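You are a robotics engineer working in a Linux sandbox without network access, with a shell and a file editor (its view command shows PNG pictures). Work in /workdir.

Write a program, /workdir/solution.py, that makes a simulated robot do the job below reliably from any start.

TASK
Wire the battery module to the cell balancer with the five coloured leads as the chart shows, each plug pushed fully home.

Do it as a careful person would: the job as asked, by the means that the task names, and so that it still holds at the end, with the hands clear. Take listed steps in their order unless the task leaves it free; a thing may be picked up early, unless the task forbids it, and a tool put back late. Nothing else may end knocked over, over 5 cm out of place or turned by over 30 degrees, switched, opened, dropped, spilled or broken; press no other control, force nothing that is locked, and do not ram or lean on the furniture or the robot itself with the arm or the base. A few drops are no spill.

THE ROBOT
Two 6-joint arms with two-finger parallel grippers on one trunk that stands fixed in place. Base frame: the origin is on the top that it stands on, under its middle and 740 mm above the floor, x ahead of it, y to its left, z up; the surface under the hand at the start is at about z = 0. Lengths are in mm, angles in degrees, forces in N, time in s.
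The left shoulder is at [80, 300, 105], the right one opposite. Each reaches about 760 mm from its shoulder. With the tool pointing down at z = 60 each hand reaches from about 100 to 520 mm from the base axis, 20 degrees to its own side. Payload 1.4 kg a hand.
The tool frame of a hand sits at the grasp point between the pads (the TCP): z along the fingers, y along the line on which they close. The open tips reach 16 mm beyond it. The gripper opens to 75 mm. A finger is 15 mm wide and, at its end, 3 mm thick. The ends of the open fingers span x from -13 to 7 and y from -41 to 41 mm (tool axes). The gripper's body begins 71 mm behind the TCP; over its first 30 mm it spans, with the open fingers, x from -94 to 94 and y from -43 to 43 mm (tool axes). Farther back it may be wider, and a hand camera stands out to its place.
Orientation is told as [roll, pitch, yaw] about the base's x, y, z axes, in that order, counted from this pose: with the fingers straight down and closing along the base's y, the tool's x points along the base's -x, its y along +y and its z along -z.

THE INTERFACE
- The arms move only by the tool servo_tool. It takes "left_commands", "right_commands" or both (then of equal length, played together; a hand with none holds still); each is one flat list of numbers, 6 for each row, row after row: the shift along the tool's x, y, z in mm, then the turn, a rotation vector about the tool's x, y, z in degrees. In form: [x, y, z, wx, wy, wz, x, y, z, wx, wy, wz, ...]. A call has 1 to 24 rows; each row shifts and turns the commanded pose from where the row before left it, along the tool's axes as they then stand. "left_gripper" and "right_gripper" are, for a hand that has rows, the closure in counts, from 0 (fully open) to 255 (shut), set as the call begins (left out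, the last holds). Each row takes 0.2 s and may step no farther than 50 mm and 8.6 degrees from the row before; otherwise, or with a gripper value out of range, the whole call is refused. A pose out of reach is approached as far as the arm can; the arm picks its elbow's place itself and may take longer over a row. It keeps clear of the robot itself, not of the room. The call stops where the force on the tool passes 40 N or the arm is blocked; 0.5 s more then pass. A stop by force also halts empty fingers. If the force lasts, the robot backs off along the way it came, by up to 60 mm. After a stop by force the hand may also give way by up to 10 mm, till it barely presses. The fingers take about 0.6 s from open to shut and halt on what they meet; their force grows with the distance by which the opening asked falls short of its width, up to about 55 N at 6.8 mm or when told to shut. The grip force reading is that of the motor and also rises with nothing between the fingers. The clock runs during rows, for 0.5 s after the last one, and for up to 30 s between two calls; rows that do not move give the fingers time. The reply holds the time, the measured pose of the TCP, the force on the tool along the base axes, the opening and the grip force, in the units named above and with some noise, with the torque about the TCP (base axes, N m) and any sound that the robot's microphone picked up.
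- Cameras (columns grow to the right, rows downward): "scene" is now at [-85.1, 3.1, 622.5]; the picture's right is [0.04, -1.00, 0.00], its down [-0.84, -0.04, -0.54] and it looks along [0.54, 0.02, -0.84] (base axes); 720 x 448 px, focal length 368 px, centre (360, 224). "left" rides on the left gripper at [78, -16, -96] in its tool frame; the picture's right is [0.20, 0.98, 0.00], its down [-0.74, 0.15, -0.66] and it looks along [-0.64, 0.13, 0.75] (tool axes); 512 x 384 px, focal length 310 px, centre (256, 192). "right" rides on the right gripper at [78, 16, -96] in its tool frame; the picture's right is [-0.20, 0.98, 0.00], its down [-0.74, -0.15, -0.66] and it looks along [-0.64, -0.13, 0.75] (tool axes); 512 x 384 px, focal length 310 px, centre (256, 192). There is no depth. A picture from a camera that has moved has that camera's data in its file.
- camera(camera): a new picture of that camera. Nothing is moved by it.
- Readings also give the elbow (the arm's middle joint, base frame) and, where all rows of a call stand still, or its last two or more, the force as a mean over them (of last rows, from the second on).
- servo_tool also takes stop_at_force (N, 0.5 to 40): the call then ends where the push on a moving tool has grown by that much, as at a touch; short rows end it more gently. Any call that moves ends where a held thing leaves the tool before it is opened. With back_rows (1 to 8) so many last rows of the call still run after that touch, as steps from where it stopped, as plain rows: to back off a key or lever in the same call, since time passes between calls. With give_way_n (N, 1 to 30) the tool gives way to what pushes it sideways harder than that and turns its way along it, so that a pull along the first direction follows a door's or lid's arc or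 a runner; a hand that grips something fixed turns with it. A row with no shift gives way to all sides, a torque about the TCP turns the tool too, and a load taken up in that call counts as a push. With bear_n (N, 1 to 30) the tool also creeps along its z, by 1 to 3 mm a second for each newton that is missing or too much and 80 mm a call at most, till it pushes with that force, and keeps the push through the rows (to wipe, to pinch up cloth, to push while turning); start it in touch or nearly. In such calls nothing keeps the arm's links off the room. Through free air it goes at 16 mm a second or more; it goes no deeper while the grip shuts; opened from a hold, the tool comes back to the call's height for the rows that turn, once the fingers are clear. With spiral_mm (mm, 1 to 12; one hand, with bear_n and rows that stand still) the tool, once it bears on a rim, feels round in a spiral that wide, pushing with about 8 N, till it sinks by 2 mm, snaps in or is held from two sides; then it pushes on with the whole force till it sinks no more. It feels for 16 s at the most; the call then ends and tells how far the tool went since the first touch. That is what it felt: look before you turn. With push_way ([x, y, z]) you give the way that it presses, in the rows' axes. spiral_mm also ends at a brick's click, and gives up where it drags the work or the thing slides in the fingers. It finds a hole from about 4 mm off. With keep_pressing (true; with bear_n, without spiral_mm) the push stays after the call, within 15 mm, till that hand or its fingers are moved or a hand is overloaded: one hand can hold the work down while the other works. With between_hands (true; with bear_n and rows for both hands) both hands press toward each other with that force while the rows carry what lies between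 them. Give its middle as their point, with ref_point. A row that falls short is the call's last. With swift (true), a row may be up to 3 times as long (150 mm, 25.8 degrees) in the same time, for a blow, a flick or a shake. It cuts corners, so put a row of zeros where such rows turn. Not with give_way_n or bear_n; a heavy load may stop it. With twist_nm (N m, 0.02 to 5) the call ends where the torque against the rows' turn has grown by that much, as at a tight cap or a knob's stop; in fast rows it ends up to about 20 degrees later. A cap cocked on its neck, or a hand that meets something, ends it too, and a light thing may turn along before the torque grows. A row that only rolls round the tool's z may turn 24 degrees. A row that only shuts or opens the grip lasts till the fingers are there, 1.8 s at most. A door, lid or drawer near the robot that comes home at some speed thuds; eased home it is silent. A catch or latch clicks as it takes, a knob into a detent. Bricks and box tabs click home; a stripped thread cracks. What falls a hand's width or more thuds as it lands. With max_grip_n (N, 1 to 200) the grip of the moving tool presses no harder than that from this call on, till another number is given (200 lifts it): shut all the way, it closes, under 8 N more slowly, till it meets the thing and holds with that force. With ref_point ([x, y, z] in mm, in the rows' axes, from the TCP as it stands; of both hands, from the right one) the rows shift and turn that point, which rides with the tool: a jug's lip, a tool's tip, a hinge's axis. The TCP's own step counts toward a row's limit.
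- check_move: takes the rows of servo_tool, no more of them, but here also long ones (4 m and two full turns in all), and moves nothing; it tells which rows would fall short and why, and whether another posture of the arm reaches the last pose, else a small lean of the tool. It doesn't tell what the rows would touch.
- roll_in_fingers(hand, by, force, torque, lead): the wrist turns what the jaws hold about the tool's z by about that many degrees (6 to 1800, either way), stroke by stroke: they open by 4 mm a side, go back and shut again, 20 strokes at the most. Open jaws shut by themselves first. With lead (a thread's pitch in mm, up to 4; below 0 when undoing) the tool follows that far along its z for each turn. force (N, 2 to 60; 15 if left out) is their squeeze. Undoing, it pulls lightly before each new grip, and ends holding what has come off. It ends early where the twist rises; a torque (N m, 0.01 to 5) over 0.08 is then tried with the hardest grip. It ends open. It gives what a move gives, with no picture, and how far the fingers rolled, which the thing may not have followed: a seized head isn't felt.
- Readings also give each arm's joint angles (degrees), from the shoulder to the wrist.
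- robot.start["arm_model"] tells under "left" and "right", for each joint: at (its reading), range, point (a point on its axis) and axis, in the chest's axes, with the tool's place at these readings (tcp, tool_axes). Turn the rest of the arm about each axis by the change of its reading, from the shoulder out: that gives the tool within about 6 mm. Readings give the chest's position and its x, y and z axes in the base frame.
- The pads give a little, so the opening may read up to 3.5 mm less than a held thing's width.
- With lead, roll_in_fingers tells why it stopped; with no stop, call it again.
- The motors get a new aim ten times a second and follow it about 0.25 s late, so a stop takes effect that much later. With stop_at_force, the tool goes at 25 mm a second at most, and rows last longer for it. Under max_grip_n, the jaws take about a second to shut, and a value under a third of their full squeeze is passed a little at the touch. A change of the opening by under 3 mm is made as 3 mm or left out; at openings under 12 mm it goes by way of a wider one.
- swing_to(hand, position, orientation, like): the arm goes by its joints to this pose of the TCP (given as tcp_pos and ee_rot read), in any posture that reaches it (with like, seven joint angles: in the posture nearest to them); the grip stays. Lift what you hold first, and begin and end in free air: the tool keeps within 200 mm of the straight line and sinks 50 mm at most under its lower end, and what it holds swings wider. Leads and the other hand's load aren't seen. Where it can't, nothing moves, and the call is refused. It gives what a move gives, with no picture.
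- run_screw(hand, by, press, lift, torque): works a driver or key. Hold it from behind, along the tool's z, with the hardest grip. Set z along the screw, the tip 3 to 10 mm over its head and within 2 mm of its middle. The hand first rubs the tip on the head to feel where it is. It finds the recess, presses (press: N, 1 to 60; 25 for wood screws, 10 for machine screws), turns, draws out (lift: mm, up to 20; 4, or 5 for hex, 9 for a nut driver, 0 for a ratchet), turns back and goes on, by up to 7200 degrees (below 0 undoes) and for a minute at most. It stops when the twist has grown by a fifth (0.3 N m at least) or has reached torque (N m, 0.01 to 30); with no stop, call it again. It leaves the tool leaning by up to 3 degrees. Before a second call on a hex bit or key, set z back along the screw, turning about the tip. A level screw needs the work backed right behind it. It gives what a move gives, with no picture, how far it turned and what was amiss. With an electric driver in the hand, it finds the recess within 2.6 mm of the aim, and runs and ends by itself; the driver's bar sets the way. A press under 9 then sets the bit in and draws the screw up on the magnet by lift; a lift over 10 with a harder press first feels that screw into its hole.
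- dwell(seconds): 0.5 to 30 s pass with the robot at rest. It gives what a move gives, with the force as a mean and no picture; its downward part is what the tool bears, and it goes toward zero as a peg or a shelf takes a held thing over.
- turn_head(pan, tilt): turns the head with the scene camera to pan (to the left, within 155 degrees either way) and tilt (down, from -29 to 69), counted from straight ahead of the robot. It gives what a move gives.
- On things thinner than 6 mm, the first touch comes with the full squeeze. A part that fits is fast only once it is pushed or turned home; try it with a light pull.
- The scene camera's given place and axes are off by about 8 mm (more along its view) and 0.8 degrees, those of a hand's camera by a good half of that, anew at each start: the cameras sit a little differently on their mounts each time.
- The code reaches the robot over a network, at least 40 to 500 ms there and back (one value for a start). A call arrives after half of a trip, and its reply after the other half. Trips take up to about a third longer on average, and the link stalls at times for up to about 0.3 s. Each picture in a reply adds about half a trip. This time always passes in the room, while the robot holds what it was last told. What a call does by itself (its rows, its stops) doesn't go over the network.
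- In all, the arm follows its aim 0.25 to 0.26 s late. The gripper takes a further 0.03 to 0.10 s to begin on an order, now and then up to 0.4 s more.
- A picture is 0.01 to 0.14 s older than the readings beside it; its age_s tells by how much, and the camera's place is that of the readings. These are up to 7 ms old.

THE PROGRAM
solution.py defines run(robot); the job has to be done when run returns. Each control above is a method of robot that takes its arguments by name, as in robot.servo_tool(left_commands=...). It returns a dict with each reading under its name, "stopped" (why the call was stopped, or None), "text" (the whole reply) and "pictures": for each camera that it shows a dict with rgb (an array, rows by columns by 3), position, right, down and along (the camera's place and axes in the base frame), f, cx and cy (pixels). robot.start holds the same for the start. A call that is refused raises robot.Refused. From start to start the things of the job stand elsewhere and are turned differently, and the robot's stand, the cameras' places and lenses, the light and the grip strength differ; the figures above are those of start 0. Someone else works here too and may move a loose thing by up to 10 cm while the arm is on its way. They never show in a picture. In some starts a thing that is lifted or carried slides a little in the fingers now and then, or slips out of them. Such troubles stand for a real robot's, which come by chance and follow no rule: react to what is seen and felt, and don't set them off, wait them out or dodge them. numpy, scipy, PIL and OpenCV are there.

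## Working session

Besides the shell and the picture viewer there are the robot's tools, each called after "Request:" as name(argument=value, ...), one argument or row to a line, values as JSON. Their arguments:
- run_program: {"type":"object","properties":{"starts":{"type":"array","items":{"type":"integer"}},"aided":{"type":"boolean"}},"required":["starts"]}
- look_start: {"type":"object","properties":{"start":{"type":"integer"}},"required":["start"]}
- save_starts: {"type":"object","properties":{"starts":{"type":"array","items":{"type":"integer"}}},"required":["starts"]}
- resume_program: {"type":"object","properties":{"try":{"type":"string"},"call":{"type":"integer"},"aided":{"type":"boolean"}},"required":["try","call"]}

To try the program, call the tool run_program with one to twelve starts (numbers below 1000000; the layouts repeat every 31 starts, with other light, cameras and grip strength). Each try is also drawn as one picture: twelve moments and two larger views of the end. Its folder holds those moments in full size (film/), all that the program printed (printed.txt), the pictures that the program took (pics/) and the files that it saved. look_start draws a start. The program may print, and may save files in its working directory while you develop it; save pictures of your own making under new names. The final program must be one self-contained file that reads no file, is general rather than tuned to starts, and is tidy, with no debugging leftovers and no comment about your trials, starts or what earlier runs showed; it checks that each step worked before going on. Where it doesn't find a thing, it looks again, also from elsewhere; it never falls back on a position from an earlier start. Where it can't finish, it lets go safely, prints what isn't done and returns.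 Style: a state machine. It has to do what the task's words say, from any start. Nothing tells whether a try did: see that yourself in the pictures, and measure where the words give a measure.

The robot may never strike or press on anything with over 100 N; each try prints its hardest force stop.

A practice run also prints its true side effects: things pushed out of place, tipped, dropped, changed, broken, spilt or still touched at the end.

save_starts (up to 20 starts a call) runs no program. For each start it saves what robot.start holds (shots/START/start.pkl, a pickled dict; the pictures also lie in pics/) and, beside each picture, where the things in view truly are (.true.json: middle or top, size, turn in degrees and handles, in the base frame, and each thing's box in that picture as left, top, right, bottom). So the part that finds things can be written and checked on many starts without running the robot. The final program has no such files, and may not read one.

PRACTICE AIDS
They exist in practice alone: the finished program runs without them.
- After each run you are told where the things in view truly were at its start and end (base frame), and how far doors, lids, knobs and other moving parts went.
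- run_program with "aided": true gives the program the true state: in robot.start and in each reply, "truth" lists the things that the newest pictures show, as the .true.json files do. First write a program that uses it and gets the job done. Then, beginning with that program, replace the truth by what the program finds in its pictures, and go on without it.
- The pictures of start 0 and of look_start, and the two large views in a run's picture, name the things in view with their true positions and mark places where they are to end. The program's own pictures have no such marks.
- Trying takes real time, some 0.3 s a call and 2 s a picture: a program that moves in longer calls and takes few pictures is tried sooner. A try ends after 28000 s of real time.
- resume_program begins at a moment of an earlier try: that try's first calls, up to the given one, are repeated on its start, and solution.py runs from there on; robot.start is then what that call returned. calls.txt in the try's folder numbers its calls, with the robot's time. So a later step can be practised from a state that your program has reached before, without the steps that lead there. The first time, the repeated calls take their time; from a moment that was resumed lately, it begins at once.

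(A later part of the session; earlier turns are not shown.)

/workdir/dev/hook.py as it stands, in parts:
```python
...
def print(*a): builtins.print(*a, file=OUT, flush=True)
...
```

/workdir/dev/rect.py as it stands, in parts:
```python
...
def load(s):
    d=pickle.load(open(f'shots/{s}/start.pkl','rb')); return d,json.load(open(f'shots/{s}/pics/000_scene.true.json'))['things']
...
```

```bash
cd /workdir; cut -c1-220 runs/011_start1/out.txt | head -230
```

```text
[0] t=0.0 clear_view
      move n=19 at [190.7 486.8 169.3] err [-1.2 -1.6 -0.7] dq [-0.2 -0.3  0.3  0.2 -0.3 -0.3] 
      fit[2] fingers n=138 hits=0.78 ok d=[ 7.4  0.3 -2. ] [-0.6  0.4  0.2]
      move n=20 at [ 191.  -487.4  169.5] err [-0.9  1.  -0.5] dq [-0.1 -0.1  0.1  0.2 -0.3 -0.9] 
      fit[4] fingers n=138 hits=0.88 ok d=[-6.4 -2.   0.8] [ 0.6 -0.2 -0.1]
[4] t=10.0 study_bench
      fit[6] balancer n=205 hits=0.79 ok d=[ 1.  10.4  2.7] [ 0.4 -0.4 -5.7]
      fit[6] module n=205 hits=0.71 ok d=[6.4 4.4 2. ] [ 0.2 -0.1  1. ]
[7] t=14.5 calibrate_hands
      move n=17 at [327.2  75.4  99.7] err [ 1.2  3.1 -0.3] dq [-0.5 -0.2  0.2 -0.  -0.1 -0.4] 
      fit[9] module n=179 hits=0.82 ok d=[13.9 12.  -7.8] [ 3.   0.8 -2.7]
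      move n=17 at [193.4 488.  168.7] err [ 1.5 -0.4 -1.3] dq [ 0.7  0.3  0.1 -0.1  0.6  0.6] 
      move n=15 at [ 312.4 -143.6   99.1] err [ 4.9 -1.8 -0.9] dq [-0.8  0.6 -0.2 -0.6  0.  -0.2] 
      fit[12] module n=76 hits=0.42 REJ d=[-0.  0. -0.] [0. 0. 0.]
      fit[12] balancer n=187 hits=0.84 ok d=[-1.5 25.9 14.4] [ 4.7 -1.6  1.3]
      move n=15 at [ 192.3 -487.5  171.7] err [0.4 0.9 1.7] dq [ 0.3 -0.  -0.4  0.4  0.3  0.5] 
     {'yellow': 2, 'blue': 3, 'red': 4, 'black': 0, 'white': 1} (442.7 73.0 0.0 h-0) (414.2 -143.7 0.0 h-0) [ 2.  -1.3  0.1  0.1  0.2  4.1] [-1.3  1.6  0.2  1.9  2.4 -1.2] [-1.1  3.5  6.2] [-0.1 -3.7 -5. ]
[13] t=34.4 survey
      fit[14] module n=205 hits=0.85 ok d=[-0.5 -2.2  2.9] [ 0.1 -0.1  0.1]
      plugs black:0.97(358.0 34.0 6.0 h0) 0.96(360.0 -36.0 6.0 h0) 0.85(432.1 -30.2 6.0 h172) red:0.83(363.9 -74.2 6.0 h7) 0.74(377.9 -142.2 6.0 h7) white:0.91(263.5 -106.4 6.0 h15) 0.90(285.5 -172.4 6.0 h15) yellow:0.94
  == TASK black (360.0 -36.0 6.0 h0) left balancer lean 0 cost 881
[14] t=34.4 approach
      move n=21 at [311.9 -34.1  77.4] err [-2.9  1.9  2. ] dq [ 0.3 -0.9  0.8 -0.   0.3  0. ] 
      fit[17] module n=118 hits=0.67 ok d=[-1.8  2.2  4.4] [ 0.4 -0.1  0.2]
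      fit[17] balancer n=116 hits=0.78 ok d=[-2.4 -0.1  0.3] [-0.   0.1 -0.5]
      plugs black:0.91(368.0 -36.0 6.0 h0) 0.89(356.0 32.0 6.0 h0) 0.86(414.0 -138.0 6.0 h-90) 0.86(414.0 -56.0 6.0 h90)
      fit[17] plug n=44 hits=0.43 ok d=[-1.8  0.7 -1.6] [-0.   4.4  1.8]
     bel (366.2 -35.3 4.5 h2) true (364.5 -30.7 6.0 h2) tilt 90 w 23.2 [-1.8  0.7 -1.5] [4.5 1.8]
[17] t=44.3 grasp
      move n=5 at [343.  -37.7  32.7] err [ 0.6 -1.8 -4.1] dq [-0.1  0.8 -0.3 -0.2 -0.5  0.1] 
      move n=2 at [340.9 -32.8  33.2] err [-1.5  3.2 -3.6] dq [ 0.   0.3  0.2  0.4  0.2 -0.5] 
      move n=2 at [343.9 -39.8  38.9] err [ 1.5 -3.8  2.1] dq [ 0.1  0.2 -0.5 -0.4  0.   0. ] 
      fit[21] plug n=51 hits=0.53 ok d=[ 3.7 -1.4  0.2] [-0.3 -2.4  0.1]
      move n=2 at [344.8 -37.2  32.1] err [ 0.2 -1.4  5.3] dq [ 0.1 -0.8  0.2 -0.3  0.   0.1] 
      move n=2 at [344.5 -34.6  25.7] err [-0.1  1.1 -1. ] dq [-0.1  0.1 -0.1  0.3  0.   0.1] 
      move n=2 at [345.9 -36.9  15. ] err [ 1.3 -1.2  4.2] dq [-0.  -0.  -1.   1.   0.2  0.1] 
     bel (369.9 -33.5 6.1 h2) true (364.5 -29.7 6.0 h2) tilt 90 w 10.9 [0. 0. 0.] [0. 0.]
[25] t=54.3 carry
      move n=6 at [324.9 -35.9  80.4] err [-1.1 -0.8 -3.2] dq [ 0.3  0.6 -0.1  0.2  0.3  0.2] 
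      move n=3 at [358.  -74.8  85. ] err [1.3 0.7 1.2] dq [-0.2  0.2 -0.6  0.6  0.1  0.2] tip [-20.8   1.   36.7]
      fit[28] plug n=26 hits=0.42 REJ d=[-0. -0.  0.] [0. 0. 0.]
      fit[28] module n=153 hits=0.75 ok d=[ 1.   1.7 -1.3] [0.2 0.2 0. ]
      fit[28] balancer n=162 hits=0.81 ok d=[0.4 0.8 0.1] [-0.   0.1  0. ]
     bel (380.6 -76.7 77.5 h-0) true (377.5 -71.0 75.0 h0) tilt 90 w 10.9 [0. 0. 0.] [0. 0.]
[28] t=57.7 enter
      move n=3 at [357.3 -76.5  52.1] err [ 0.4 -0.9  3.2] dq [ 0.1 -0.1 -0.4  0.3  0.1  0.1] tip [-21.6  -0.9   4. ]
      fit[30] plug n=26 hits=0.58 ok d=[ 1.  -0.1 -2.8] [-0.   0.8  0.5]
      fit[30] module n=146 hits=0.77 ok d=[ 0.5  0.  -0.2] [-0.   0.1  0. ]
      fit[30] balancer n=127 hits=0.82 ok d=[-0.4 -0.1 -0.1] [ 0.   0.  -0.1]
      move n=2 at [362.4 -75.1  47.6] err [-1.7  0.3 -3.6] dq [ 0.2  0.   0.7 -0.6  0.1  0.4] tip [-15.7   0.4  -3. ]
      move n=2 at [370.6 -75.4  52.4] err [0.5 0.  1.2] dq [-0.1 -0.3  0.2 -0.4 -0.2 -0.3] tip [-7.5 -0.1  1.9]
      move n=2 at [373.6 -75.   51.6] err [-1.4  0.5  0.4] dq [ 0.1 -0.3  0.4 -0.1 -0.  -0. ] tip [-4.4  0.4  1.1]
      move n=1 at [380.4 -74.   51. ] err [-0.6  1.5 -0.2] dq [-0.  -0.2  0.2  0.2  0.1  0. ] tip [2.3 1.6 0.4]
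      move n=1 at [386.9 -76.   50.7] err [ 1.8 -0.4 -0.5] dq [-0.1  0.   0.3 -0.8  0.1 -0. ] tip [ 8.9 -0.3  0.5]
      move n=1 at [396.4 -76.7  50.9] err [ 7.4 -1.1 -0.3] dq [-0.5  0.5 -0.2 -1.4  0.4  0.1] tip [18.6 -0.6  1.1]
[36] t=66.7 push_home
      heard snap
      push [15.  -0.1  0. ] tip [25.  -0.1  1.7] F [-17.4, 4.1, -1.2] bend [-4.   0.1 -2.5 -8.7  8.6 -0.5] bel (427.9 -76.6 40.7 h0) true (419.5 -70.0 40.0 h0) tilt 91
     bel (424.4 -76.9 39.5 h-0) true (419.5 -70.0 40.0 h0) tilt 91 w 10.9 [ 0.9 -0.1 -2.7] [0.8 0.4]
[38] t=69.1 let_go
      move n=5 at [375.2 -75.9 113.7] err [ 1.9  0.5 -1.6] dq [-0.3  0.2 -0.  -0.2 -0.2 -0.4] 
      move n=27 at [190.8 487.  168.5] err [-1.1 -1.4 -1.5] dq [-0.3 -0.4  0.6 -0.1 -0.4 -0.1] 
[43] t=81.7 survey
      fit[44] module n=205 hits=0.81 ok d=[-0.4 -0.9  0.4] [ 0. -0.  0.]
      plugs black:0.96(365.5 37.6 6.0 h15) 0.89(438.0 -34.0 6.0 h-180) red:0.74(381.9 -144.2 6.0 h7) 0.66(367.9 -74.2 6.0 h7) white:0.91(269.5 -106.4 6.0 h15) 0.90(287.5 -174.4 6.0 h15) yellow:0.93(472.0 294.0 6.0 h0) 0.
  == TASK black (365.5 37.6 6.0 h15) right module lean 0 cost 146
[44] t=81.7 approach
      move n=24 at [323.6  27.7  76.3] err [1.8 1.8 1. ] dq [-0.1 -0.5  0.6 -1.3 -0.2 -0.1] 
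      fit[47] module n=120 hits=0.65 ok d=[ 3.3  2.4 -3.9] [ 0.3 -0.2 -0.6]
      fit[47] balancer n=69 hits=0.74 ok d=[ 2.4  1.7 -3.9] [ 0.7 -0.7  0.2]
      plugs black:0.86(345.0 29.2 6.0 h15) 0.77(282.0 12.0 6.0 h-165) 0.69(455.4 -42.2 6.0 h-7) 0.57(403.5 -78.4 6.0 h-90)
approach: the plug isn't where it was seen
[47] t=91.9 recover
      move n=2 at [287.6  15.1  89. ] err [-2.8 -5.  -6. ] dq [-0.   0.4  0.5  0.7 -0.  -0.5] 
      move n=24 at [ 190.6 -488.   171.1] err [-1.3  0.4  1.1] dq [-0.5  0.2 -0.5  0.7 -0.4 -0. ] 
[52] t=103.3 survey
      fit[53] module n=205 hits=0.80 ok d=[-0.1 -1.   0.4] [-0. -0.  0.]
      plugs black:0.97(357.5 31.6 6.0 h15) 0.88(430.1 -38.2 6.0 h172) red:0.73(373.9 -150.2 6.0 h7) 0.67(359.9 -80.2 6.0 h7) white:0.91(261.5 -110.4 6.0 h15) 0.91(279.5 -178.4 6.0 h15) yellow:0.94(466.0 286.0 6.0 h0) 0.8
  == TASK black (357.5 31.6 6.0 h15) left module lean 30 cost 381
[53] t=103.3 approach
      move n=19 at [313.1  21.9  75.6] err [-0.8  2.   0.2] dq [-0.1 -0.4  0.5 -0.1 -0.  -0.2] 
      fit[55] module n=84 hits=0.75 ok d=[-0.9  1.5  0.5] [ 0.3  0.1 -0.2]
      plugs black:0.81(455.5 -40.4 6.0 h0) 0.77(347.0 29.2 6.0 h15) 0.73(429.5 87.6 6.0 h90) 0.69(405.5 -80.4 6.0 h-90)
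      fit[55] plug n=46 hits=0.48 ok d=[11.4 -0.3 -1.5] [-0.   3.2 -0.6]
     bel (357.6 31.9 4.7 h14) true (363.1 42.6 6.0 h16) tilt 90 w 23.0 [10.8 -0.2 -1.3] [ 3.3 -0.6]
[55] t=111.8 grasp
      move n=5 at [335.   25.9  38.5] err [0.5 0.  1.7] dq [ 0.1 -0.1 -0.2  0.2  0.3 -0.2] 
      fit[57] plug n=50 hits=0.50 ok d=[ 3.3 -1.2 -0.5] [-0.3 -1.8  0.3]
      move n=2 at [336.9  24.9  26.9] err [ 0.2 -1.7  0.1] dq [ 0.1  0.2 -0.3  0.  -0.1  0.3] 
      move n=2 at [336.7  25.7  15.5] err [-0.1 -0.9  4.7] dq [ 0.1 -0.4 -0.6  0.9  0.1 -0.3] 
     bel (360.7 31.7 6.8 h14) true (364.1 40.6 6.0 h16) tilt 90 w 10.9 [0. 0. 0.] [0. 0.]
[60] t=118.2 carry
      move n=6 at [317.3  21.7  81.5] err [-0.9  0.8 -2.8] dq [ 0.   0.1  0.4 -0.2 -0.1  0. ] 
      move n=8 at [378.9 129.7  82.2] err [-0.1 -0.8 -0.4] dq [-0.  -0.1  0.1 -0.2 -0.2  0.4] tip [-22.1  -0.8  35.2]
      fit[63] plug n=26 hits=0.62 ok d=[ 1.1 -0.  -2.3] [-0.   1.7  0.1]
      fit[63] module n=143 hits=0.74 ok d=[ 1.2 -0.2 -0.8] [ 0.1 -0.1 -0.1]
     bel (404.3 135.0 73.3 h0) true (403.5 147.2 74.0 h1) tilt 90 w 10.9 [ 1.   0.  -2.2] [1.7 0.1]
[63] t=122.7 enter
      move n=3 at [379.8 130.6  48.9] err [ 0.5  0.9 -0.1] dq [-0.2 -0.2  0.3 -0.5 -0.2 -0.2] tip [-21.5   0.9   0.6]
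      fit[65] plug n=26 hits=0.65 ok d=[ 0.9  0.1 -0.2] [ 0.  -0.2 -0.5]
      fit[65] module n=124 hits=0.72 ok d=[-0.6 -1.9 -0.2] [-0.   0.  -0.3]
      move n=2 at [386.1 128.9  49.2] err [-0.2 -0.6  0.1] dq [ 0.1  0.3 -0.4  0.6  0.1  0.1] tip [-14.2  -0.5   0.7]
      move n=2 at [392.5 129.6  49.2] err [0.2 0.1 0.1] dq [-0.1  0.3 -0.5  0.7 -0.1  0.2] tip [-7.8  0.3  0.6]
      move n=2 at [398.  129.3  48.9] err [ 0.7 -0.  -0.2] dq [-0.   0.2 -0.2  0.1  0.2  0.2] tip [-2.3  0.2  0.6]
      move n=1 at [403.8 129.3  49.3] err [0.5 0.  0.2] dq [-0.1 -0.   0.  -0.2 -0.1 -0.2] tip [ 3.5 -0.   0.9]
      move n=1 at [410.1 129.3  47.7] err [ 2.8  0.1 -1.3] dq [-0.2  0.4  0.  -0.9  0.3  0.1] tip [ 9.8  0.5 -0.2]
      move n=1 at [415.2 129.5  47.8] err [ 3.9  0.4 -1.3] dq [-0.3  0.3  0.5 -1.9  0.4 -0.3] tip [15.   0.6  0.2]
[71] t=131.3 push_home
      push [15.  -0.2  0. ] tip [17.3 -0.   0.6] F [-19.2, 2.7, 0.3] bend [ -2.4   0.5  -3.9 -11.6   2.6  -0.2] bel (443.5 134.1 39.8 h-1) true (440.5 147.2 39.0 h1) tilt 92
      push [18.  -0.3  0. ] tip [18.4 -0.3  0.5] F [-22.8, 2.5, 0.9] bend [ -2.7   0.2  -4.1 -14.3   3.5  -0.1] bel (444.6 133.7 39.7 h-1) true (441.5 147.2 39.0 h1) tilt 92
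      push [21.  -0.3  0. ] tip [19.1 -0.4  0.9] F [-22.2, 0.2, 0.1] bend [ -2.9  -0.   -4.3 -17.3   4.4  -0.1] bel (445.4 133.6 40.1 h-1) true (441.5 147.2 39.0 h1) tilt 91
      push [24.  -0.4  0. ] tip [21.4 -0.5  1.2] F [-23.6, 1.2, -0.8] bend [ -3.   -0.2  -4.7 -19.4   5.3  -0. ] bel (447.6 133.5 40.4 h-1) true (443.5 147.2 39.0 h1) tilt 91
      heard snap
      push [27.  -0.4  0. ] tip [23.8 -0.7  1.7] F [-24.9, 2.1, -1.6] bend [ -3.   -0.3  -5.2 -21.4   6.4  -0.1] bel (450.1 133.2 40.8 h-1) true (445.5 147.2 40.0 h1) tilt 92
     bel (447.2 134.6 39.1 h-1) true (445.5 147.2 40.0 h1) tilt 92 w 10.9 [ 1.8  0.1 -2.4] [ 1.5 -0.4]
[77] t=138.1 let_go
      move n=5 at [392.9 119.4 110.2] err [-1.6  0.1 -0.1] dq [ 0.1 -0.5  0.6 -0.4 -0.2 -0.3] 
      move n=17 at [191.7 487.  169.1] err [-0.2 -1.4 -0.9] dq [-0.2 -0.3  0.4 -0.1 -0.4  0.2] 
[81] t=147.0 survey
      fit[82] module n=173 hits=0.83 ok d=[-0.2 -0.8  0.4] [-0. -0.  0.]
      plugs red:0.74(373.9 -150.2 6.0 h7) 0.72(359.9 -80.2 6.0 h7) white:0.92(261.5 -110.4 6.0 h15) 0.91(279.5 -178.4 6.0 h15) yellow:0.94(468.0 286.0 6.0 h0) 0.88(457.9 214.2 6.0 h-7) blue:0.92(383.1 -358.5 6.0 h-38) 0.
  == TASK red (373.9 -150.2 6.0 h7) left balancer lean -15 cost 1211
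[82] t=147.0 approach
approach: the plug can't be looked at
[82] t=147.0 recover
      move n=2 at [192.  487.9 167.8] err [ 0.1 -0.6 -2.1] dq [-0.2  0.4  0.1  0.2 -0.4 -0.3] 
[85] t=153.4 survey
      fit[86] module n=174 hits=0.80 ok d=[-0.1 -0.6  0.2] [-0. -0.  0.]
      plugs red:0.74(373.9 -150.2 6.0 h7) 0.70(359.9 -80.2 6.0 h7) white:0.92(261.5 -110.4 6.0 h15) 0.91(279.5 -178.4 6.0 h15) yellow:0.94(468.0 286.0 6.0 h0) 0.87(457.9 214.2 6.0 h-7) blue:0.92(383.1 -358.5 6.0 h-38) 0.
  == TASK red (359.9 -80.2 6.0 h7) right module lean 0 cost 1223
[86] t=153.4 approach
      move n=18 at [314.3 -84.9  75.7] err [-0.7  1.2  0.4] dq [ 0.3 -0.1  0.1 -0.1  0.3  0.2] 
      fit[88] module n=151 hits=0.84 ok d=[-1.1  1.6 -0.4] [-0.  -0.   0.3]
      fit[88] balancer n=141 hits=0.88 ok d=[-0.1 -1.2  0.8] [-0.1 -0.  -0. ]
      plugs red:0.97(373.8 -148.3 6.0 h7) 0.96(361.8 -78.3 6.0 h7)
      fit[88] plug n=44 hits=0.61 ok d=[-3.5  1.4  0.5] [0.  1.6 2.4]
     bel (358.3 -77.5 6.5 h10) true (367.3 -67.0 6.0 h12) tilt 90 w 23.2 [-3.4  1.3  0.5] [1.5 2.4]
[88] t=160.8 grasp
      move n=5 at [333.3 -81.9  34.3] err [-1.6 -0.3 -2.5] dq [ 0.1  0.2  0.2 -0.  -0.1  0. ] 
      fit[90] plug n=51 hits=0.65 ok d=[ 0.3 -0.5 -0.2] [-0.  -0.5 -0.3]
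      move n=2 at [336.4 -82.8  28.1] err [ 1.3 -1.3  1.3] dq [-0.2 -0.1 -0.1  0.2  0.2  0. ] 
      move n=2 at [336.5 -79.8  27.2] err [1.4 1.7 0.4] dq [ 0.   0.2  0.  -0.7  0.1  0. ] 
      move n=2 at [334.6 -81.3  26.1] err [-0.6  0.2 -0.7] dq [ 0.1  0.1  0.1 -0.   0.   0.1] 
      move n=2 at [339.4 -78.8  16.3] err [4.2 2.7 5.5] dq [-0.2 -0.3 -0.6 -0.3  0.1  0.1] 
     bel (362.7 -74.8 7.9 h10) true (367.3 -65.0 6.0 h12) tilt 90 w 10.9 [0. 0. 0.] [0. 0.]
[95] t=169.6 carry
      move n=6 at [318.7 -85.2  82.9] err [-0.7 -3.  -2. ] dq [-0.2  0.3 -0.2  0.9 -0.  -0.4] 
      move n=5 at [378.5   0.3  85. ] err [1.1 0.7 1.3] dq [-0.  -0.1  0.  -0.4  0.  -0.4] tip [-20.9   0.9  37.1]
      fit[98] plug n=37 hits=0.62 ok d=[-1.8 -0.4 -2.4] [-0.1  2.4  0.6]
      fit[98] module n=169 hits=0.78 ok d=[-0.1  0.9 -0.1] [ 0.1 -0.1 -0. ]
      fit[98] balancer n=84 hits=0.70 ok d=[-0.  -0.1 -0.1] [ 0.  -0.  -0.1]
     bel (400.8 -1.1 74.4 h0) true (404.5 10.2 75.0 h1) tilt 89 w 10.9 [-1.7 -0.2 -2.3] [2.4 0.6]
[98] t=173.4 enter
      move n=3 at [377.8   0.8  52.9] err [-0.9  0.8  2.6] dq [ 0.2 -0.3 -0.2  0.5  0.   0.1] tip [-22.9   0.9   3.3]
      fit[100] plug n=38 hits=0.61 ok d=[-0.7  0.1 -0.1] [-0.   0.2  0.2]
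      fit[100] module n=140 hits=0.78 ok d=[-0.2  0.3 -0.1] [ 0. -0.  0.]
      fit[100] balancer n=76 hits=0.78 ok d=[-0.3 -0.  -0. ] [ 0.   0.  -0.1]
      move n=2 at [385.8   1.4  48.9] err [-1.4  1.6 -1.3] dq [ 0.2  0.   0.3 -0.3 -0.3  0.2] tip [-15.5   1.7  -0.7]
      move n=2 at [393.6  -1.5  51.1] err [ 0.3 -1.3  0.9] dq [-0.2 -0.2 -0.1  0.4 -0.1  0.2] tip [-7.7 -1.4  1.5]
      move n=2 at [401.    3.2  52.8] err [2.7 3.5 2.6] dq [ 0.1  0.2 -0.4 -0.7  0.1 -0.1] tip [-0.2  3.7  3.7]
      move n=1 at [402.8  -2.1  48.7] err [-1.5 -1.7 -1.5] dq [ 0.1 -0.1  0.4  0.1  0.1 -0.2] tip [ 1.5 -1.7 -0.9]
      move n=1 at [411.1  -3.7  49.2] err [ 2.9 -3.2 -1. ] dq [-0.3  0.1  0.3 -0.5  0.7 -0.1] tip [10.  -3.7  0.1]
      move n=1 at [416.7  -5.7  50. ] err [ 4.4 -5.1 -0.2] dq [-0.4  0.2  0.1 -0.3  1.2  0. ] tip [15.6 -6.   1.1]
[106] t=182.2 push_home
      push [15.  -0.2  0. ] tip [19.9 -7.9  1.9] F [-16.6, -2.6, 0.1] bend [ -3.3   0.4  -3.  -12.4   6.5  -0.1] bel (442.9 -9.1 41.1 h-2) true (441.5 11.2 39.0 h1) tilt 92
      push [18.  -0.3  0. ] tip [21.  -8.8  2.2] F [-21.5, -6.5, -0.9] bend [ -3.8   0.2  -3.2 -15.1   8.1   0.1] bel (444.0 -10.0 41.4 h-2) true (441.5 11.2 39.0 h1) tilt 91
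      push [21.  -0.3  0. ] tip [22.1 -9.7  2.9] F [-22.5, -5.5, -1.6] bend [ -4.3   0.2  -3.7 -17.4   9.8   0.1] bel (445.1 -10.9 42.1 h-2) true (442.5 11.2 39.0 h1) tilt 91
      push [24.  -0.4  0. ] tip [ 23.3 -10.4   3.2] F [-23.6, -3.5, -0.2] bend [ -4.8   0.1  -4.1 -19.6  11.3   0.3] bel (446.3 -11.6 42.4 h-2) true (442.5 11.2 39.0 h1) tilt 91
      push [27.  -0.4  0. ] tip [ 25.6 -10.8   3.7] F [-24.5, -3.6, -1.3] bend [ -5.3  -0.1  -4.6 -21.5  12.9   0.4] bel (448.6 -12.0 42.8 h-2) true (444.5 11.0 39.0 h0) tilt 92
      heard snap
      push [30.  -0.4  0. ] tip [ 28.5 -11.8   4.5] F [-26.4, -0.4, -1.2] bend [ -5.7  -0.3  -5.  -23.5  14.4   0.5] bel (451.5 -12.9 43.4 h-2) true (446.5 11.0 40.0 h0) tilt 92
     bel (444.8 -5.7 39.4 h-1) true (447.5 11.0 40.0 h0) tilt 92 w 10.9 [-2.4 -0.2 -2.3] [2.6 0.8]
[113] t=190.0 let_go
      move n=5 at [395.3  -4.  109.3] err [-0.8 -0.9 -5.1] dq [ 0.1  0.7 -0.2  0.6  0.2  0.1] 
      move n=25 at [ 191.  -487.7  168. ] err [-0.9  0.7 -2. ] dq [-0.4 -0.2  0.6 -0.2 -0.5 -0.1] 
[118] t=202.3 survey
      fit[119] module n=143 hits=0.81 ok d=[ 0.1 -1.1  0.3] [-0. -0. -0.]
      plugs red:0.85(369.9 -159.9 6.0 h-45) white:0.90(279.5 -178.4 6.0 h15) 0.89(263.5 -106.4 6.0 h15) yellow:0.94(468.0 286.0 6.0 h0) 0.90(457.9 214.2 6.0 h-7) blue:0.92(383.1 -358.5 6.0 h-38) 0.89(425.1 -302.5 6.0 h-3
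  == TASK red (369.9 -159.9 6.0 h-45) right balancer lean 42 cost 645
[119] t=202.3 approach
      move n=16 at [ 337.1 -129.2   77.5] err [-0.9 -1.3  2.2] dq [-0.1 -0.5  0.1  0.2 -0.  -0.1] 
      fit[121] balancer n=136 hits=0.82 ok d=[ 0.3 -0.5  0.9] [-0.3 -0.2  0.2]
      plugs red:0.86(369.8 -161.8 6.0 h-45)
      fit[121] plug n=44 hits=0.57 ok d=[-5.2  1.9  0.3] [-0.   2.4  0.7]
     bel (367.5 -157.0 6.3 h-44) true (378.1 -147.4 6.0 h-42) tilt 90 w 23.0 [-5.1  1.8  0.3] [2.4 0.6]
[121] t=209.2 grasp
      move n=5 at [ 350.2 -139.9   37.2] err [-0.3  0.4  0.5] dq [ 0.1  0.1 -0.2  0.3 -0.1 -0. ] 
      fit[123] plug n=50 hits=0.68 ok d=[ 0.1 -0.3 -1.3] [-0.1 -1.1 -0. ]
      move n=2 at [ 350.8 -142.4   27. ] err [-0.  -1.2  0.2] dq [-0.2 -0.2  0.2 -0.1 -0.   0. ] 
      move n=2 at [ 350.8 -140.7   16.1] err [-0.1  0.5  5.3] dq [ 0.2 -0.6 -0.5  1.   0.2 -0.1] 
     bel (366.3 -160.1 7.0 h-44) true (376.9 -148.5 6.0 h-43) tilt 90 w 10.9 [0. 0. 0.] [0. 0.]
[126] t=215.6 carry
      move n=6 at [ 335.  -129.1   82.7] err [ 0.   0.4 -2. ] dq [-0.   0.5 -0.2  0.1 -0.1  0.1] 
      move n=13 at [ 344.9 -221.3   82.1] err [0.1 0.7 0.6] dq [ 0.1 -0.1  0.2 -0.4 -0.1  0.3] tip [-21.9   0.7  36.3]
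      fit[129] plug n=37 hits=0.57 ok d=[ 2.4  0.2 -1.1] [ 0.  -0.7 -0.3]
      fit[129] balancer n=141 hits=0.74 ok d=[ 0.9 -6.9  0.5] [-0.7 -0.5 -0.5]
     bel (369.1 -211.0 74.1 h-2) true (380.5 -198.8 73.0 h1) tilt 90 w 10.9 [ 2.5  0.1 -1.1] [-0.8 -0.3]
[129] t=222.0 enter
      move n=3 at [ 340.  -224.5   48.9] err [0.  0.  1.3] dq [-0.  -0.1 -0.5  1.  -0.  -0. ] tip [-22.    0.    1.8]
      fit[131] plug n=27 hits=0.33 REJ d=[-0.  0.  0.] [0. 0. 0.]
      fit[131] balancer n=133 hits=0.74 ok d=[-0.7 -0.6 -0.6] [-0.  0. -0.]
      move n=2 at [ 348.7 -224.6   46.7] err [ 1.   0.1 -0.9] dq [ 0.2  0.3  0.1 -0.7  0.4  0.1] tip [-13.  -0.  -0.]
      move n=2 at [ 352.8 -224.6   47.2] err [-0.9  0.3 -0.4] dq [ 0.  -0.2  0.4 -0.5 -0.   0. ] tip [-8.8  0.3  0.5]
      move n=2 at [ 360.5 -225.8   47.9] err [ 1.8 -0.8  0.4] dq [-0.1  0.3 -0.2 -0.4 -0.1 -0.1] tip [-1.1 -0.8  1.3]
      move n=1 at [ 364.9 -225.2   47.6] err [ 0.2 -0.1  0. ] dq [-0.1  0.1  0.  -0.3 -0.2 -0.1] tip [3.2 0.  0.9]
      move n=1 at [ 371.3 -225.9   47.8] err [ 2.6 -0.6  0.3] dq [ 0.   0.4 -0.1 -0.7  0.2  0. ] tip [ 9.7 -0.7  1.3]
      move n=1 at [ 377.7 -227.    48.2] err [ 5.  -1.6  0.6] dq [-0.1  0.7 -0.2 -1.5  0.3  0.1] tip [16.2 -1.8  2. ]
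[137] t=230.7 push_home
      heard snap
      push [15.  -0.4  0. ] tip [23.7 -1.6  3.1] F [-14.5, 2.5, -4.3] bend [ -0.9  -0.2  -3.9 -12.9   5.6   0.2] bel (411.6 -220.9 42.2 h-2) true (419.5 -205.8 40.0 h1) tilt 90
     bel (408.5 -219.4 40.4 h-2) true (419.5 -205.8 40.0 h1) tilt 90 w 10.9 [ 2.4  0.1 -1.1] [-0.8 -0.2]
[139] t=233.3 let_go
      move n=5 at [ 354.8 -238.2  108.7] err [ 0.1 -0.3  2.1] dq [-0.1 -0.  -0.5  0.7 -0.2 -0.3] 
      move n=15 at [ 193.5 -488.   168.3] err [ 1.6  0.4 -1.7] dq [ 0.2 -0.   0.4 -0.5 -0.2  0.1] 
[143] t=241.4 survey
      fit[144] module n=142 hits=0.80 ok d=[ 0.1 -0.8  0.3] [-0. -0.  0.]
      plugs white:0.89(277.5 -180.4 6.0 h15) 0.87(261.5 -108.4 6.0 h15) yellow:0.93(465.9 282.2 6.0 h-7) 0.90(455.9 212.2 6.0 h-7) blue:0.91(379.1 -360.5 6.0 h-38) 0.88(423.1 -304.5 6.0 h-38)
  == TASK white (277.5 -180.4 6.0 h15) right balancer lean -30 cost 1555
[144] t=241.4 approach
      move n=15 at [ 233.3 -193.5   75.3] err [-0.5 -1.4 -0. ] dq [-0.1 -0.1  0.   0.3  0.2  0.2] 
      fit[146] module n=124 hits=0.84 ok d=[-0.9  3.4  1.8] [ 0.3 -0.1  0.3]
      fit[146] balancer n=61 hits=0.77 ok d=[-0.6 -0.6  0.7] [-0.1  0.   0. ]
      plugs white:0.95(263.0 -102.8 6.0 h15) 0.94(283.0 -174.8 6.0 h15)
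      fit[146] plug n=46 hits=0.87 ok d=[-8.8  0.4  1.6] [ 0.   1.3 -0.7]
     bel (274.6 -176.6 7.4 h14) true (288.1 -167.4 6.0 h16) tilt 90 w 23.0 [-8.6  0.4  1.4] [ 1.2 -0.7]
[146] t=247.0 grasp
      move n=6 at [ 250.6 -180.2   37.5] err [-0.5 -0.1 -1.8] dq [-0.1  0.2  0.2 -0.2 -0.3  0.1] 
      fit[148] plug n=50 hits=0.88 ok d=[ 0.   1.3 -0.2] [ 0.2 -0.2 -0.1]
      move n=2 at [ 250.7 -180.5   28.6] err [-0.3 -0.2 -0.7] dq [-0.1  0.3 -0.2  0.2 -0.3 -0.3] 
      move n=2 at [ 250.5 -181.9   20.1] err [-0.5 -1.6  6.7] dq [ 0.4 -1.2 -1.   2.5  0.7 -0. ] 
```

View /workdir/start0/pics/000_scene.png

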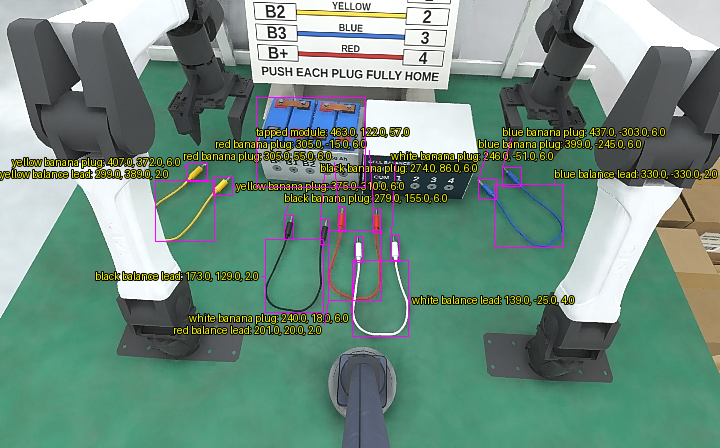

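```bash
cd /workdir; for s in 0 3 5; do echo "#### $s"; grep -n -E "TASK|^\[|^[a-z_]+: |!!" runs/011_start$s/out.txt | cut -c1-110 | head -60 | tr '\n' ';' | sed 's/ t=[0-9.]*//g'; echo; done; python3 - <<'E'
import pickle
for s in (3,5):
    L=pickle.load(open(f'/workdir/runs/011_start{s}/log.pkl','rb'))
    last=None
    for i,(n,k,r) in enumerate(L):
        for t in r.get('truth') or []:
            if 'module' in t['name']:
                v=(t['centre'],t['yaw'])
                if v!=last: print(s,i,n,r['time'],v,r.get('stopped')); last=v
print([t for t in L[0][2]['truth']][:3], {t['name'] for t in L[0][2]['truth']})
E
```

```text
#### 0
1:[0] clear_view;6:[4] study_bench;9:[7] calibrate_hands;18:[13] survey;21:  == TASK black (282.0 90.0 6.0 h0) left balancer lean 0 cost 939;22:[14] approach;29:[16] grasp;35:[21] carry;42:[24] enter;53:[32] push_home;65:[42] let_go;67:let_go: there is no clear way;68:[45] recover;69:recover: there is no clear way;70:[47] recover;71:recover: there is no clear way;72:[49] recover;73:recover: there is no clear way;
#### 3
1:[0] clear_view;6:[4] study_bench;9:[7] calibrate_hands;18:[13] survey;21:  == TASK black (325.5 130.4 6.0 h-15) right module lean 0 cost 925;22:[14] approach;23:approach: the plug can't be looked at;24:[14] recover;26:[17] survey;29:  == TASK black (309.5 62.4 6.0 h-15) left balancer lean 0 cost 974;30:[18] approach;37:[20] grasp;43:[25] carry;44:      !! stop stopped in row 7 (left hand): the held thing left the tool; the commanded pose is now the mea;45:carry: the arm was stopped;46:[26] recover;49:[30] survey;52:  == TASK black (321.5 132.4 6.0 h-15) left module lean 30 cost 1142;53:[31] approach;60:[33] grasp;67:[39] carry;73:[42] enter;83:[50] push_home;94:      !! stop stopped in row 6 (left hand): the force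 on the tool passed its limit at 40 N (the readings ar;100:push_home: the plug didn't snap home;101:[66] recover;104:[70] survey;108:  == TASK black (412.1 143.0 6.0 h-30) right module lean 15 cost 875;109:[71] approach;110:approach: the plug can't be looked at;
#### 5
1:[0] clear_view;6:[4] study_bench;9:[7] calibrate_hands;17:[13] survey;20:  == TASK black (362.1 123.0 6.0 h-30) left module lean 30 cost 866;21:[14] approach;28:[16] grasp;35:[22] carry;41:[25] enter;51:[33] push_home;61:      !! stop stopped in row 1 (left hand): the arm was blocked; the commanded pose is now the measured one;63:      !! stop stopped in row 7 (left hand): the arm was blocked; the commanded pose is now the measured one;69:push_home: the plug didn't snap home;70:[49] recover;73:[53] survey;77:  == TASK black (326.9 58.6 6.0 h-23) right module lean 15 cost 983;78:[54] approach;85:[57] grasp;94:[65] carry;100:[68] enter;110:[76] push_home;114:[78] let_go;116:let_go: there is no clear way;117:[81] recover;118:recover: there is no clear way;119:[83] recover;120:recover: there is no clear way;
3 0 start 0.0 ([502.0, 70.0, 57.0], -90.0) None
3 63 servo_tool 116.6 ([505.0, 70.0, 57.0], -91.0) None
3 64 servo_tool 118.5 ([508.0, 70.0, 57.0], -92.0) None
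3 65 servo_tool 120.3 ([514.0, 72.0, 57.0], -95.0) None
3 66 servo_tool 122.0 ([515.0, 73.0, 57.0], -96.0) None
5 0 start 0.0 ([476.0, 90.0, 57.0], -86.0) None
5 40 servo_tool 71.7 ([477.0, 90.0, 57.0], -87.0) None
5 44 servo_tool 78.7 ([481.0, 90.0, 57.0], -89.0) stopped in row 7 (left hand): the arm was blocked; the commanded pose is now the measured one
5 46 servo_tool 81.6 ([487.0, 90.0, 57.0], -92.0) None
5 47 servo_tool 83.4 ([490.0, 91.0, 57.0], -93.0) None
5 48 servo_tool 85.5 ([496.0, 93.0, 57.0], -97.0) None
5 49 servo_tool 87.1 ([499.0, 94.0, 57.0], -99.0) None
[{'name': 'black balance lead', 'centre': [249.0, 152.0, 3.0], 'corners': [[188.0, 153.0, 5.0], [297.0, 83.0, 6.0], [337.0, 141.0, 6.0], [231.0, 207.0, 2.0]], 'top_z': 6.0}, {'name': 'black banana plug', 'centre': [360.0, 129.0, 6.0], 'size': [12.0, 12.0, 55.0], 'yaw': -118.0, 'tilt': 90, 'foot_top_z': [0.0, 12.0]}, {'name': 'black banana plug', 'centre': [319.0, 70.0, 6.0], 'size': [12.0, 12.0, 55.0], 'yaw': -121.0, 'tilt': 90, 'foot_top_z': [-1.0, 13.0]}] {'yellow banana plug', 'yellow balance lead', 'black banana plug', 'tapped module', 'red balance lead', 'white balance lead', 'black balance lead', 'blue banana plug', 'white banana plug', 'red banana plug', 'blue balance lead'}
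```

```bash
cd /workdir; sed -n '22,56p' runs/011_start0/out.txt | cut -c1-190; echo; sed -n '53,86p' runs/011_start3/out.txt | cut -c1-190; echo; sed -n '21,53p' runs/011_start5/out.txt | cut -c1-190
```

```text
[14] t=34.0 approach
      move n=16 at [236.1  91.   74.6] err [-0.7  1.  -0.8] dq [-0.  -0.2  0.3 -0.1 -0.1 -0.2] 
      fit[16] module n=73 hits=0.85 ok d=[ 0.2 -1.4  0.3] [-0.2 -0.2 -0.1]
      fit[16] balancer n=76 hits=0.79 ok d=[-0.6  0.8  0. ] [-0.   0.1 -0.2]
      plugs black:0.93(280.0 88.0 6.0 h0) 0.86(290.0 156.0 6.0 h0) 0.82(362.0 -22.0 6.0 h-90) 0.78(190.5 165.6 6.0 h165)
      fit[16] plug n=44 hits=0.41 ok d=[ 2.  -0.8 -2.2] [-0.   4.1 -3.9]
     bel (281.4 87.6 4.2 h-4) true (283.5 85.2 6.0 h-5) tilt 90 w 23.1 [ 1.4 -0.4 -1.8] [ 4.3 -3.9]
[16] t=41.7 grasp
      move n=5 at [257.5  89.6  38. ] err [-0.2  0.3  1.2] dq [ 0.  -0.3 -0.   0.2  0.  -0.1] 
      fit[18] plug n=51 hits=0.78 ok d=[ 3.  -0.1  1. ] [-0.1 -2.9  0.1]
      move n=2 at [259.8  90.4  26. ] err [ 0.8  1.2 -0.7] dq [-0.3 -0.   0.2 -0.2 -0.1 -0.2] 
      move n=2 at [259.3  89.1  14.7] err [ 0.2 -0.2  3.9] dq [ 0.2 -0.5 -0.5  1.1  0.4  0.3] 
     bel (284.1 87.5 6.3 h-4) true (283.5 85.2 6.0 h-5) tilt 90 w 10.6 [0. 0. 0.] [0. 0.]
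[21] t=48.7 carry
      move n=6 at [239.8  90.7  83.2] err [-0.5  0.3 -0.5] dq [ 0.1  0.3 -0.2  0.4  0.1  0.2] 
      move n=6 at [303.4 -17.9  84.3] err [-0.4 -0.6  0.5] dq [ 0.1 -0.1  0.  -0.1 -0.1 -0.4] tip [-22.4  -0.9  36.1]
      fit[24] plug n=26 hits=0.31 REJ d=[ 0.  0. -0.] [0. 0. 0.]
      fit[24] module n=181 hits=0.74 ok d=[-1.7  1.2 -1.5] [ 0.  -0.   0.4]
      fit[24] balancer n=163 hits=0.80 ok d=[ 0.4 -0.2  0.2] [-0.   0.   0.2]
     bel (327.1 -18.3 76.9 h-1) true (324.5 -21.2 76.0 h-1) tilt 90 w 10.6 [0. 0. 0.] [0. 0.]
[24] t=52.9 enter
      move n=3 at [304.8 -17.1  50.5] err [ 1.6 -0.2  1.6] dq [-0.2 -0.2  0.1 -0.4 -0.1 -0.3] tip [-20.4  -0.3   2.4]
      fit[26] plug n=26 hits=0.62 ok d=[ 0.8 -0.3 -2.2] [-0.   0.2  0.3]
      fit[26] module n=177 hits=0.84 ok d=[-0.3  0.4 -0. ] [ 0.  -0.   0.2]
      fit[26] balancer n=118 hits=0.76 ok d=[-0.8 -0.4  0.1] [-0.  -0.1 -0. ]
      move n=2 at [310.7 -18.   50.6] err [ 0.4 -1.3 -0.3] dq [-0.1  0.2 -0.2 -0.  -0.2  0.4] tip [-13.6  -1.2   0.3]
      move n=2 at [315.9 -16.4  51.1] err [-0.4  0.4  0.2] dq [ 0.1  0.1 -0.3  0.5  0.1  0.1] tip [-8.4  0.5  0.9]
      move n=2 at [320.9 -16.9  51.7] err [-0.4 -0.2  0.8] dq [ 0.1 -0.1 -0.   0.   0.2 -0.4] tip [-3.3 -0.3  1.7]
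      move n=1 at [328.6 -18.   51.6] err [ 1.3 -1.3  0.7] dq [-0.   0.  -0.1 -0.4  0.1 -0.1] tip [ 4.3 -1.3  1.7]
      move n=1 at [331.8 -16.2  52.4] err [0.5 0.5 1.5] dq [ 0.1 -0.2  0.1 -0.   0.5  0.2] tip [7.6 0.7 2.6]
      move n=1 at [333.7 -14.7  52.8] err [-1.6  2.   2. ] dq [ 0.3 -0.5  0.4  0.2  0.8 -0. ] tip [9.5 2.1 3. ]
[32] t=62.6 push_home
      push [15.  0.  0.] tip [11.5  3.2  3.5] F [-22.5, 6.0, 0.5] bend [ -4.5   1.2  -2.7 -12.7   9.3  -0.5] bel (360.3 -13.6 42.9 h-0) true (351.5 -19.3 44.0 h-2) tilt 89
      push [18.  0.  0.] tip [12.2  3.6  3.8] F [-24.9, 6.2, 2.3] bend [ -5.1   1.   -3.  -14.8  11.3  -0.4] bel (361.0 -13.3 43.2 h-0) true (351.5 -19.3 44.0 h-2) tilt 89
      push [21.  0.  0.] tip [12.7  4.   3.9] F [-27.3, 5.2, 1.5] bend [ -5.7   1.   -3.3 -16.9  13.4  -0.3] bel (361.5 -12.9 43.3 h-0) true (351.5 -19.3 44.0 h-2) tilt 89

[31] t=68.9 approach
      move n=16 at [279.1 146.6  74.8] err [ 1.3  2.5 -0.5] dq [-0.6 -0.4  0.5 -0.5 -0.1 -0.5] 
      fit[33] module n=114 hits=0.83 ok d=[-3.   2.1 -3.9] [0.4 0.6 0.1]
      fit[33] balancer n=56 hits=0.77 ok d=[-0.4  0.4  0.3] [-0.1  0.2 -0.1]
      plugs black:0.90(315.0 134.8 6.0 h-15) 0.75(262.0 80.0 6.0 h165) 0.69(256.0 150.0 6.0 h165) 0.50(415.5 132.4 6.0 h90)
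      fit[33] plug n=46 hits=0.72 ok d=[12.3  0.4 -2.7] [0.  1.9 2.1]
     bel (325.9 132.3 3.7 h-13) true (329.3 132.9 6.0 h-13) tilt 90 w 23.0 [11.1  0.4 -2.3] [2.1 2.2]
[33] t=76.0 grasp
      move n=5 at [303.  138.4  36.6] err [ 0.3  0.8 -0.2] dq [-0.2  0.2 -0.3  0.4 -0.1 -0. ] 
      fit[35] plug n=51 hits=0.69 ok d=[ 2.2 -0.5  1.9] [-0.1 -1.1  0. ]
      move n=2 at [303.8 135.6  26.2] err [ 0.9 -1.8 -0.6] dq [ 0.3  0.7 -0.4 -0.1  0.4  0.1] 
      move n=2 at [301.4 136.9  27.2] err [-1.4 -0.5  0.4] dq [ 0.1 -0.3  0.1  0.2 -0.3 -0.1] 
      move n=2 at [305.6 136.2  15. ] err [ 2.8 -1.2  4.2] dq [-0.1 -0.5 -0.2 -0.3  0.1 -0.2] 
     bel (329.5 132.2 6.9 h-12) true (329.3 132.9 6.0 h-13) tilt 90 w 10.5 [0. 0. 0.] [0. 0.]
[39] t=84.3 carry
      move n=6 at [286.7 143.2  81.7] err [ 0.1  1.4 -2.2] dq [-0.2 -0.1  0.6 -0.6 -0.  -0.1] 
      move n=8 at [363.9 134.1  85.9] err [-1.1  0.3  3.3] dq [ 0.1 -0.9  0.3 -0.  -0.1 -0.3] tip [-23.1   0.1  39. ]
      fit[42] plug n=26 hits=0.65 ok d=[ 0.3  0.7 -3.2] [ 0.1  0.8 -0.2]
      fit[42] module n=146 hits=0.79 ok d=[-2.  -0.9 -1.7] [ 0.2  0.1 -0.4]
     bel (389.5 142.2 77.2 h0) true (386.5 140.0 78.0 h0) tilt 89 w 10.5 [ 0.3  0.4 -3.1] [ 0.8 -0.2]
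[42] t=88.9 enter
      move n=3 at [364.3 132.7  51.2] err [-0.4 -0.1  1.4] dq [-0.  -0.3 -0.1  0.4 -0.2  0.1] tip [-22.4  -0.2   2. ]
      fit[44] plug n=26 hits=0.77 ok d=[ 0.4  0.2 -0. ] [ 0.  -0.3 -0.1]
      fit[44] module n=122 hits=0.80 ok d=[-0.3 -0.5 -0.3] [ 0.1  0.  -0.1]
      move n=2 at [373.2 131.3  49.3] err [ 0.9 -1.5 -0.6] dq [ 0.1  0.4 -0.3 -0.1  0.1  0. ] tip [-13.1  -1.6   0.2]
      move n=2 at [379.1 133.   49.2] err [ 0.8  0.2 -0.7] dq [-0.   0.2  0.  -0.3  0.2 -0.1] tip [-7.2  0.2  0.1]
      move n=2 at [383.2 132.   48.9] err [-0.1 -0.8 -1. ] dq [ 0.2  0.3 -0.1 -0.   0.2  0.3] tip [-3.1 -0.7 -0.2]
      move n=1 at [390.3 133.4  49.9] err [ 1.   0.6 -0.1] dq [-0.1  0.1 -0.1 -0.1  0.1 -0.1] tip [4.  0.7 0.7]
      move n=1 at [396.5 131.5  52.7] err [ 3.1 -1.3  2.8] dq [-0.2 -0.  -0.5 -0.3  0.1  0. ] tip [10.2 -1.2  3.9]
      move n=1 at [397.1 131.6  53.2] err [-0.2 -1.2  3.3] dq [ 0.2 -0.5  0.  -0.1  0.2 -0.2] tip [10.9 -1.5  4.2]
[50] t=98.3 push_home
      push [15. -0.  0.] tip [12.5 -0.4  4.7] F [-22.8, 3.5, 2.4] bend [ -2.9   0.9  -3.2 -15.5   3.7  -0.3] bel (423.3 138.9 44.3 h-1) true (416.5 131.7 44.0 h-2) tilt 89
      push [18.  -0.1  0. ] tip [12.9 -0.   4.8] F [-26.6, 4.0, 2.8] bend [ -3.1   0.8  -3.6 -18.2   4.8   0. ] bel (423.8 139.3 44.4 h-1) true (416.5 131.5 44.0 h-3) tilt 88
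      push [21.  -0.1  0. ] tip [13.3  0.3  5.3] F [-27.4, 1.5, 2.2] bend [ -3.4   0.7  -4.  -20.8   5.7  -0.1] bel (424.2 139.5 44.8 h-1) true (416.5 131.5 44.0 h-3) tilt 88

[14] t=34.6 approach
      move n=19 at [320.4 145.2  73.1] err [-2.6 -0.4 -2.2] dq [ 0.2 -0.3  0.7 -0.4 -0.2  0.3] 
      fit[16] module n=117 hits=0.81 ok d=[0.5 1.5 0.1] [-0.  -0.4 -0.5]
      fit[16] balancer n=120 hits=0.76 ok d=[-2.4 -0.9  0.7] [-0.2  0.1 -0.7]
      plugs black:0.88(368.2 124.0 6.0 h-30) 0.87(325.2 66.5 6.0 h-38) 0.72(276.0 98.0 6.0 h150) 0.69(295.0 169.5 6.0 h142)
      fit[16] plug n=44 hits=0.41 ok d=[-2.7  0.3 -1.8] [0. 3. 2.]
     bel (366.1 125.5 4.3 h-28) true (368.4 124.5 6.0 h-28) tilt 90 w 23.5 [-2.6  0.2 -1.7] [3. 2.]
[16] t=42.3 grasp
      move n=5 at [348.1 136.4  38.9] err [ 3.  -0.3  2.1] dq [ 0.1  0.2 -0.5 -0.1  0.5 -0.3] 
      move n=2 at [343.9 138.6  35. ] err [-1.2  1.9 -1.8] dq [-0.2 -0.   0.3  0.1 -0.1 -0.2] 
      fit[19] plug n=51 hits=0.59 ok d=[2.4 2.2 1.7] [ 0.4 -2.2  0.4]
      move n=2 at [343.4 133.5  27.9] err [ 0.1 -0.7  1.1] dq [-0.  -0.2  0.  -0.  -0.2  0. ] 
      move n=2 at [344.9 133.4  14.8] err [ 1.6 -0.8  4. ] dq [-0.1 -0.6 -0.1  0.  -0.2  0. ] 
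     bel (367.2 123.1 6.6 h-27) true (369.5 126.7 6.0 h-27) tilt 90 w 10.5 [0. 0. 0.] [0. 0.]
[22] t=50.3 carry
      move n=6 at [326.  145.4  81.7] err [-2.1  2.2 -2. ] dq [-0.2 -0.3  0.4  0.4 -0.2 -0.2] 
      move n=10 at [336.7 142.   85.1] err [ 1.4 -1.4  2.5] dq [-0.1  0.2 -0.9  0.7 -0.1  0.3] tip [-20.7  -1.3  38.1]
      fit[25] plug n=26 hits=0.62 ok d=[ 0.6  0.5 -3.2] [0.  0.5 0.3]
      fit[25] module n=147 hits=0.74 ok d=[-2.1 -1.3  0.5] [ 0.  -0.  -0.4]
     bel (361.5 151.8 74.4 h5) true (360.5 150.8 76.0 h5) tilt 89 w 10.5 [ 0.5  0.3 -3.1] [0.5 0.2]
[25] t=55.2 enter
      move n=3 at [335.6 142.6  50.7] err [1.5 0.2 0.5] dq [-0.2 -0.1 -0.  -0.3 -0.  -0.3] tip [-20.5   0.1   1.3]
      fit[27] plug n=26 hits=0.54 ok d=[ 0.8  0.1 -0.1] [ 0.  -0.3 -0.1]
      fit[27] module n=125 hits=0.74 ok d=[-0.8 -0.5 -0. ] [-0.  -0.1 -0.2]
      move n=2 at [340.4 144.4  49.5] err [-1.   1.  -0.8] dq [0.1 0.1 0.1 0.3 0.1 0.1] tip [-15.    1.2  -0.2]
      move n=2 at [347.8 144.1  49.9] err [ 0.4  0.4 -0.4] dq [-0.  -0.   0.2 -0.3  0.2  0.2] tip [-7.5  0.5  0.5]
      move n=2 at [352.  143.8  51. ] err [-0.5 -0.3  0.7] dq [ 0.2 -0.2  0.2 -0.1  0.2  0. ] tip [-3.4 -0.3  1.6]
      move n=1 at [357.9 144.6  51. ] err [-0.5  0.1  0.7] dq [ 0.1 -0.1  0.   0.2  0.2  0.1] tip [2.6 0.2 1.5]
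      move n=1 at [364.6 144.1  53.5] err [ 2.2 -0.6  3.2] dq [-0.1 -0.3 -0.2 -0.3  0.3 -0.3] tip [ 9.3 -0.8  4.3]
      move n=1 at [365.7 145.1  54.4] err [-0.7  0.1  4.1] dq [ 0.3 -0.3 -0.4  0.9  0.5 -0.4] tip [10.3 -0.1  5. ]
[33] t=64.4 push_home
      push [15.  1.  0.] tip [11.4  1.1  5.1] F [-25.2, 4.0, 1.4] bend [ -3.2   0.7  -2.6 -15.4   5.3  -0.2] bel (391.4 154.3 44.7 h3) true (386.5 147.2 46.0 h1) tilt 88
      push [18.   1.2  0. ] tip [11.8  1.6  5.7] F [-25.0, -0.5, 2.8] bend [ -3.5   0.6  -2.9 -17.9   6.5  -0.3] bel (391.8 154.8 45.3 h3) true (386.5 147.2 46.0 h1) tilt 88
```

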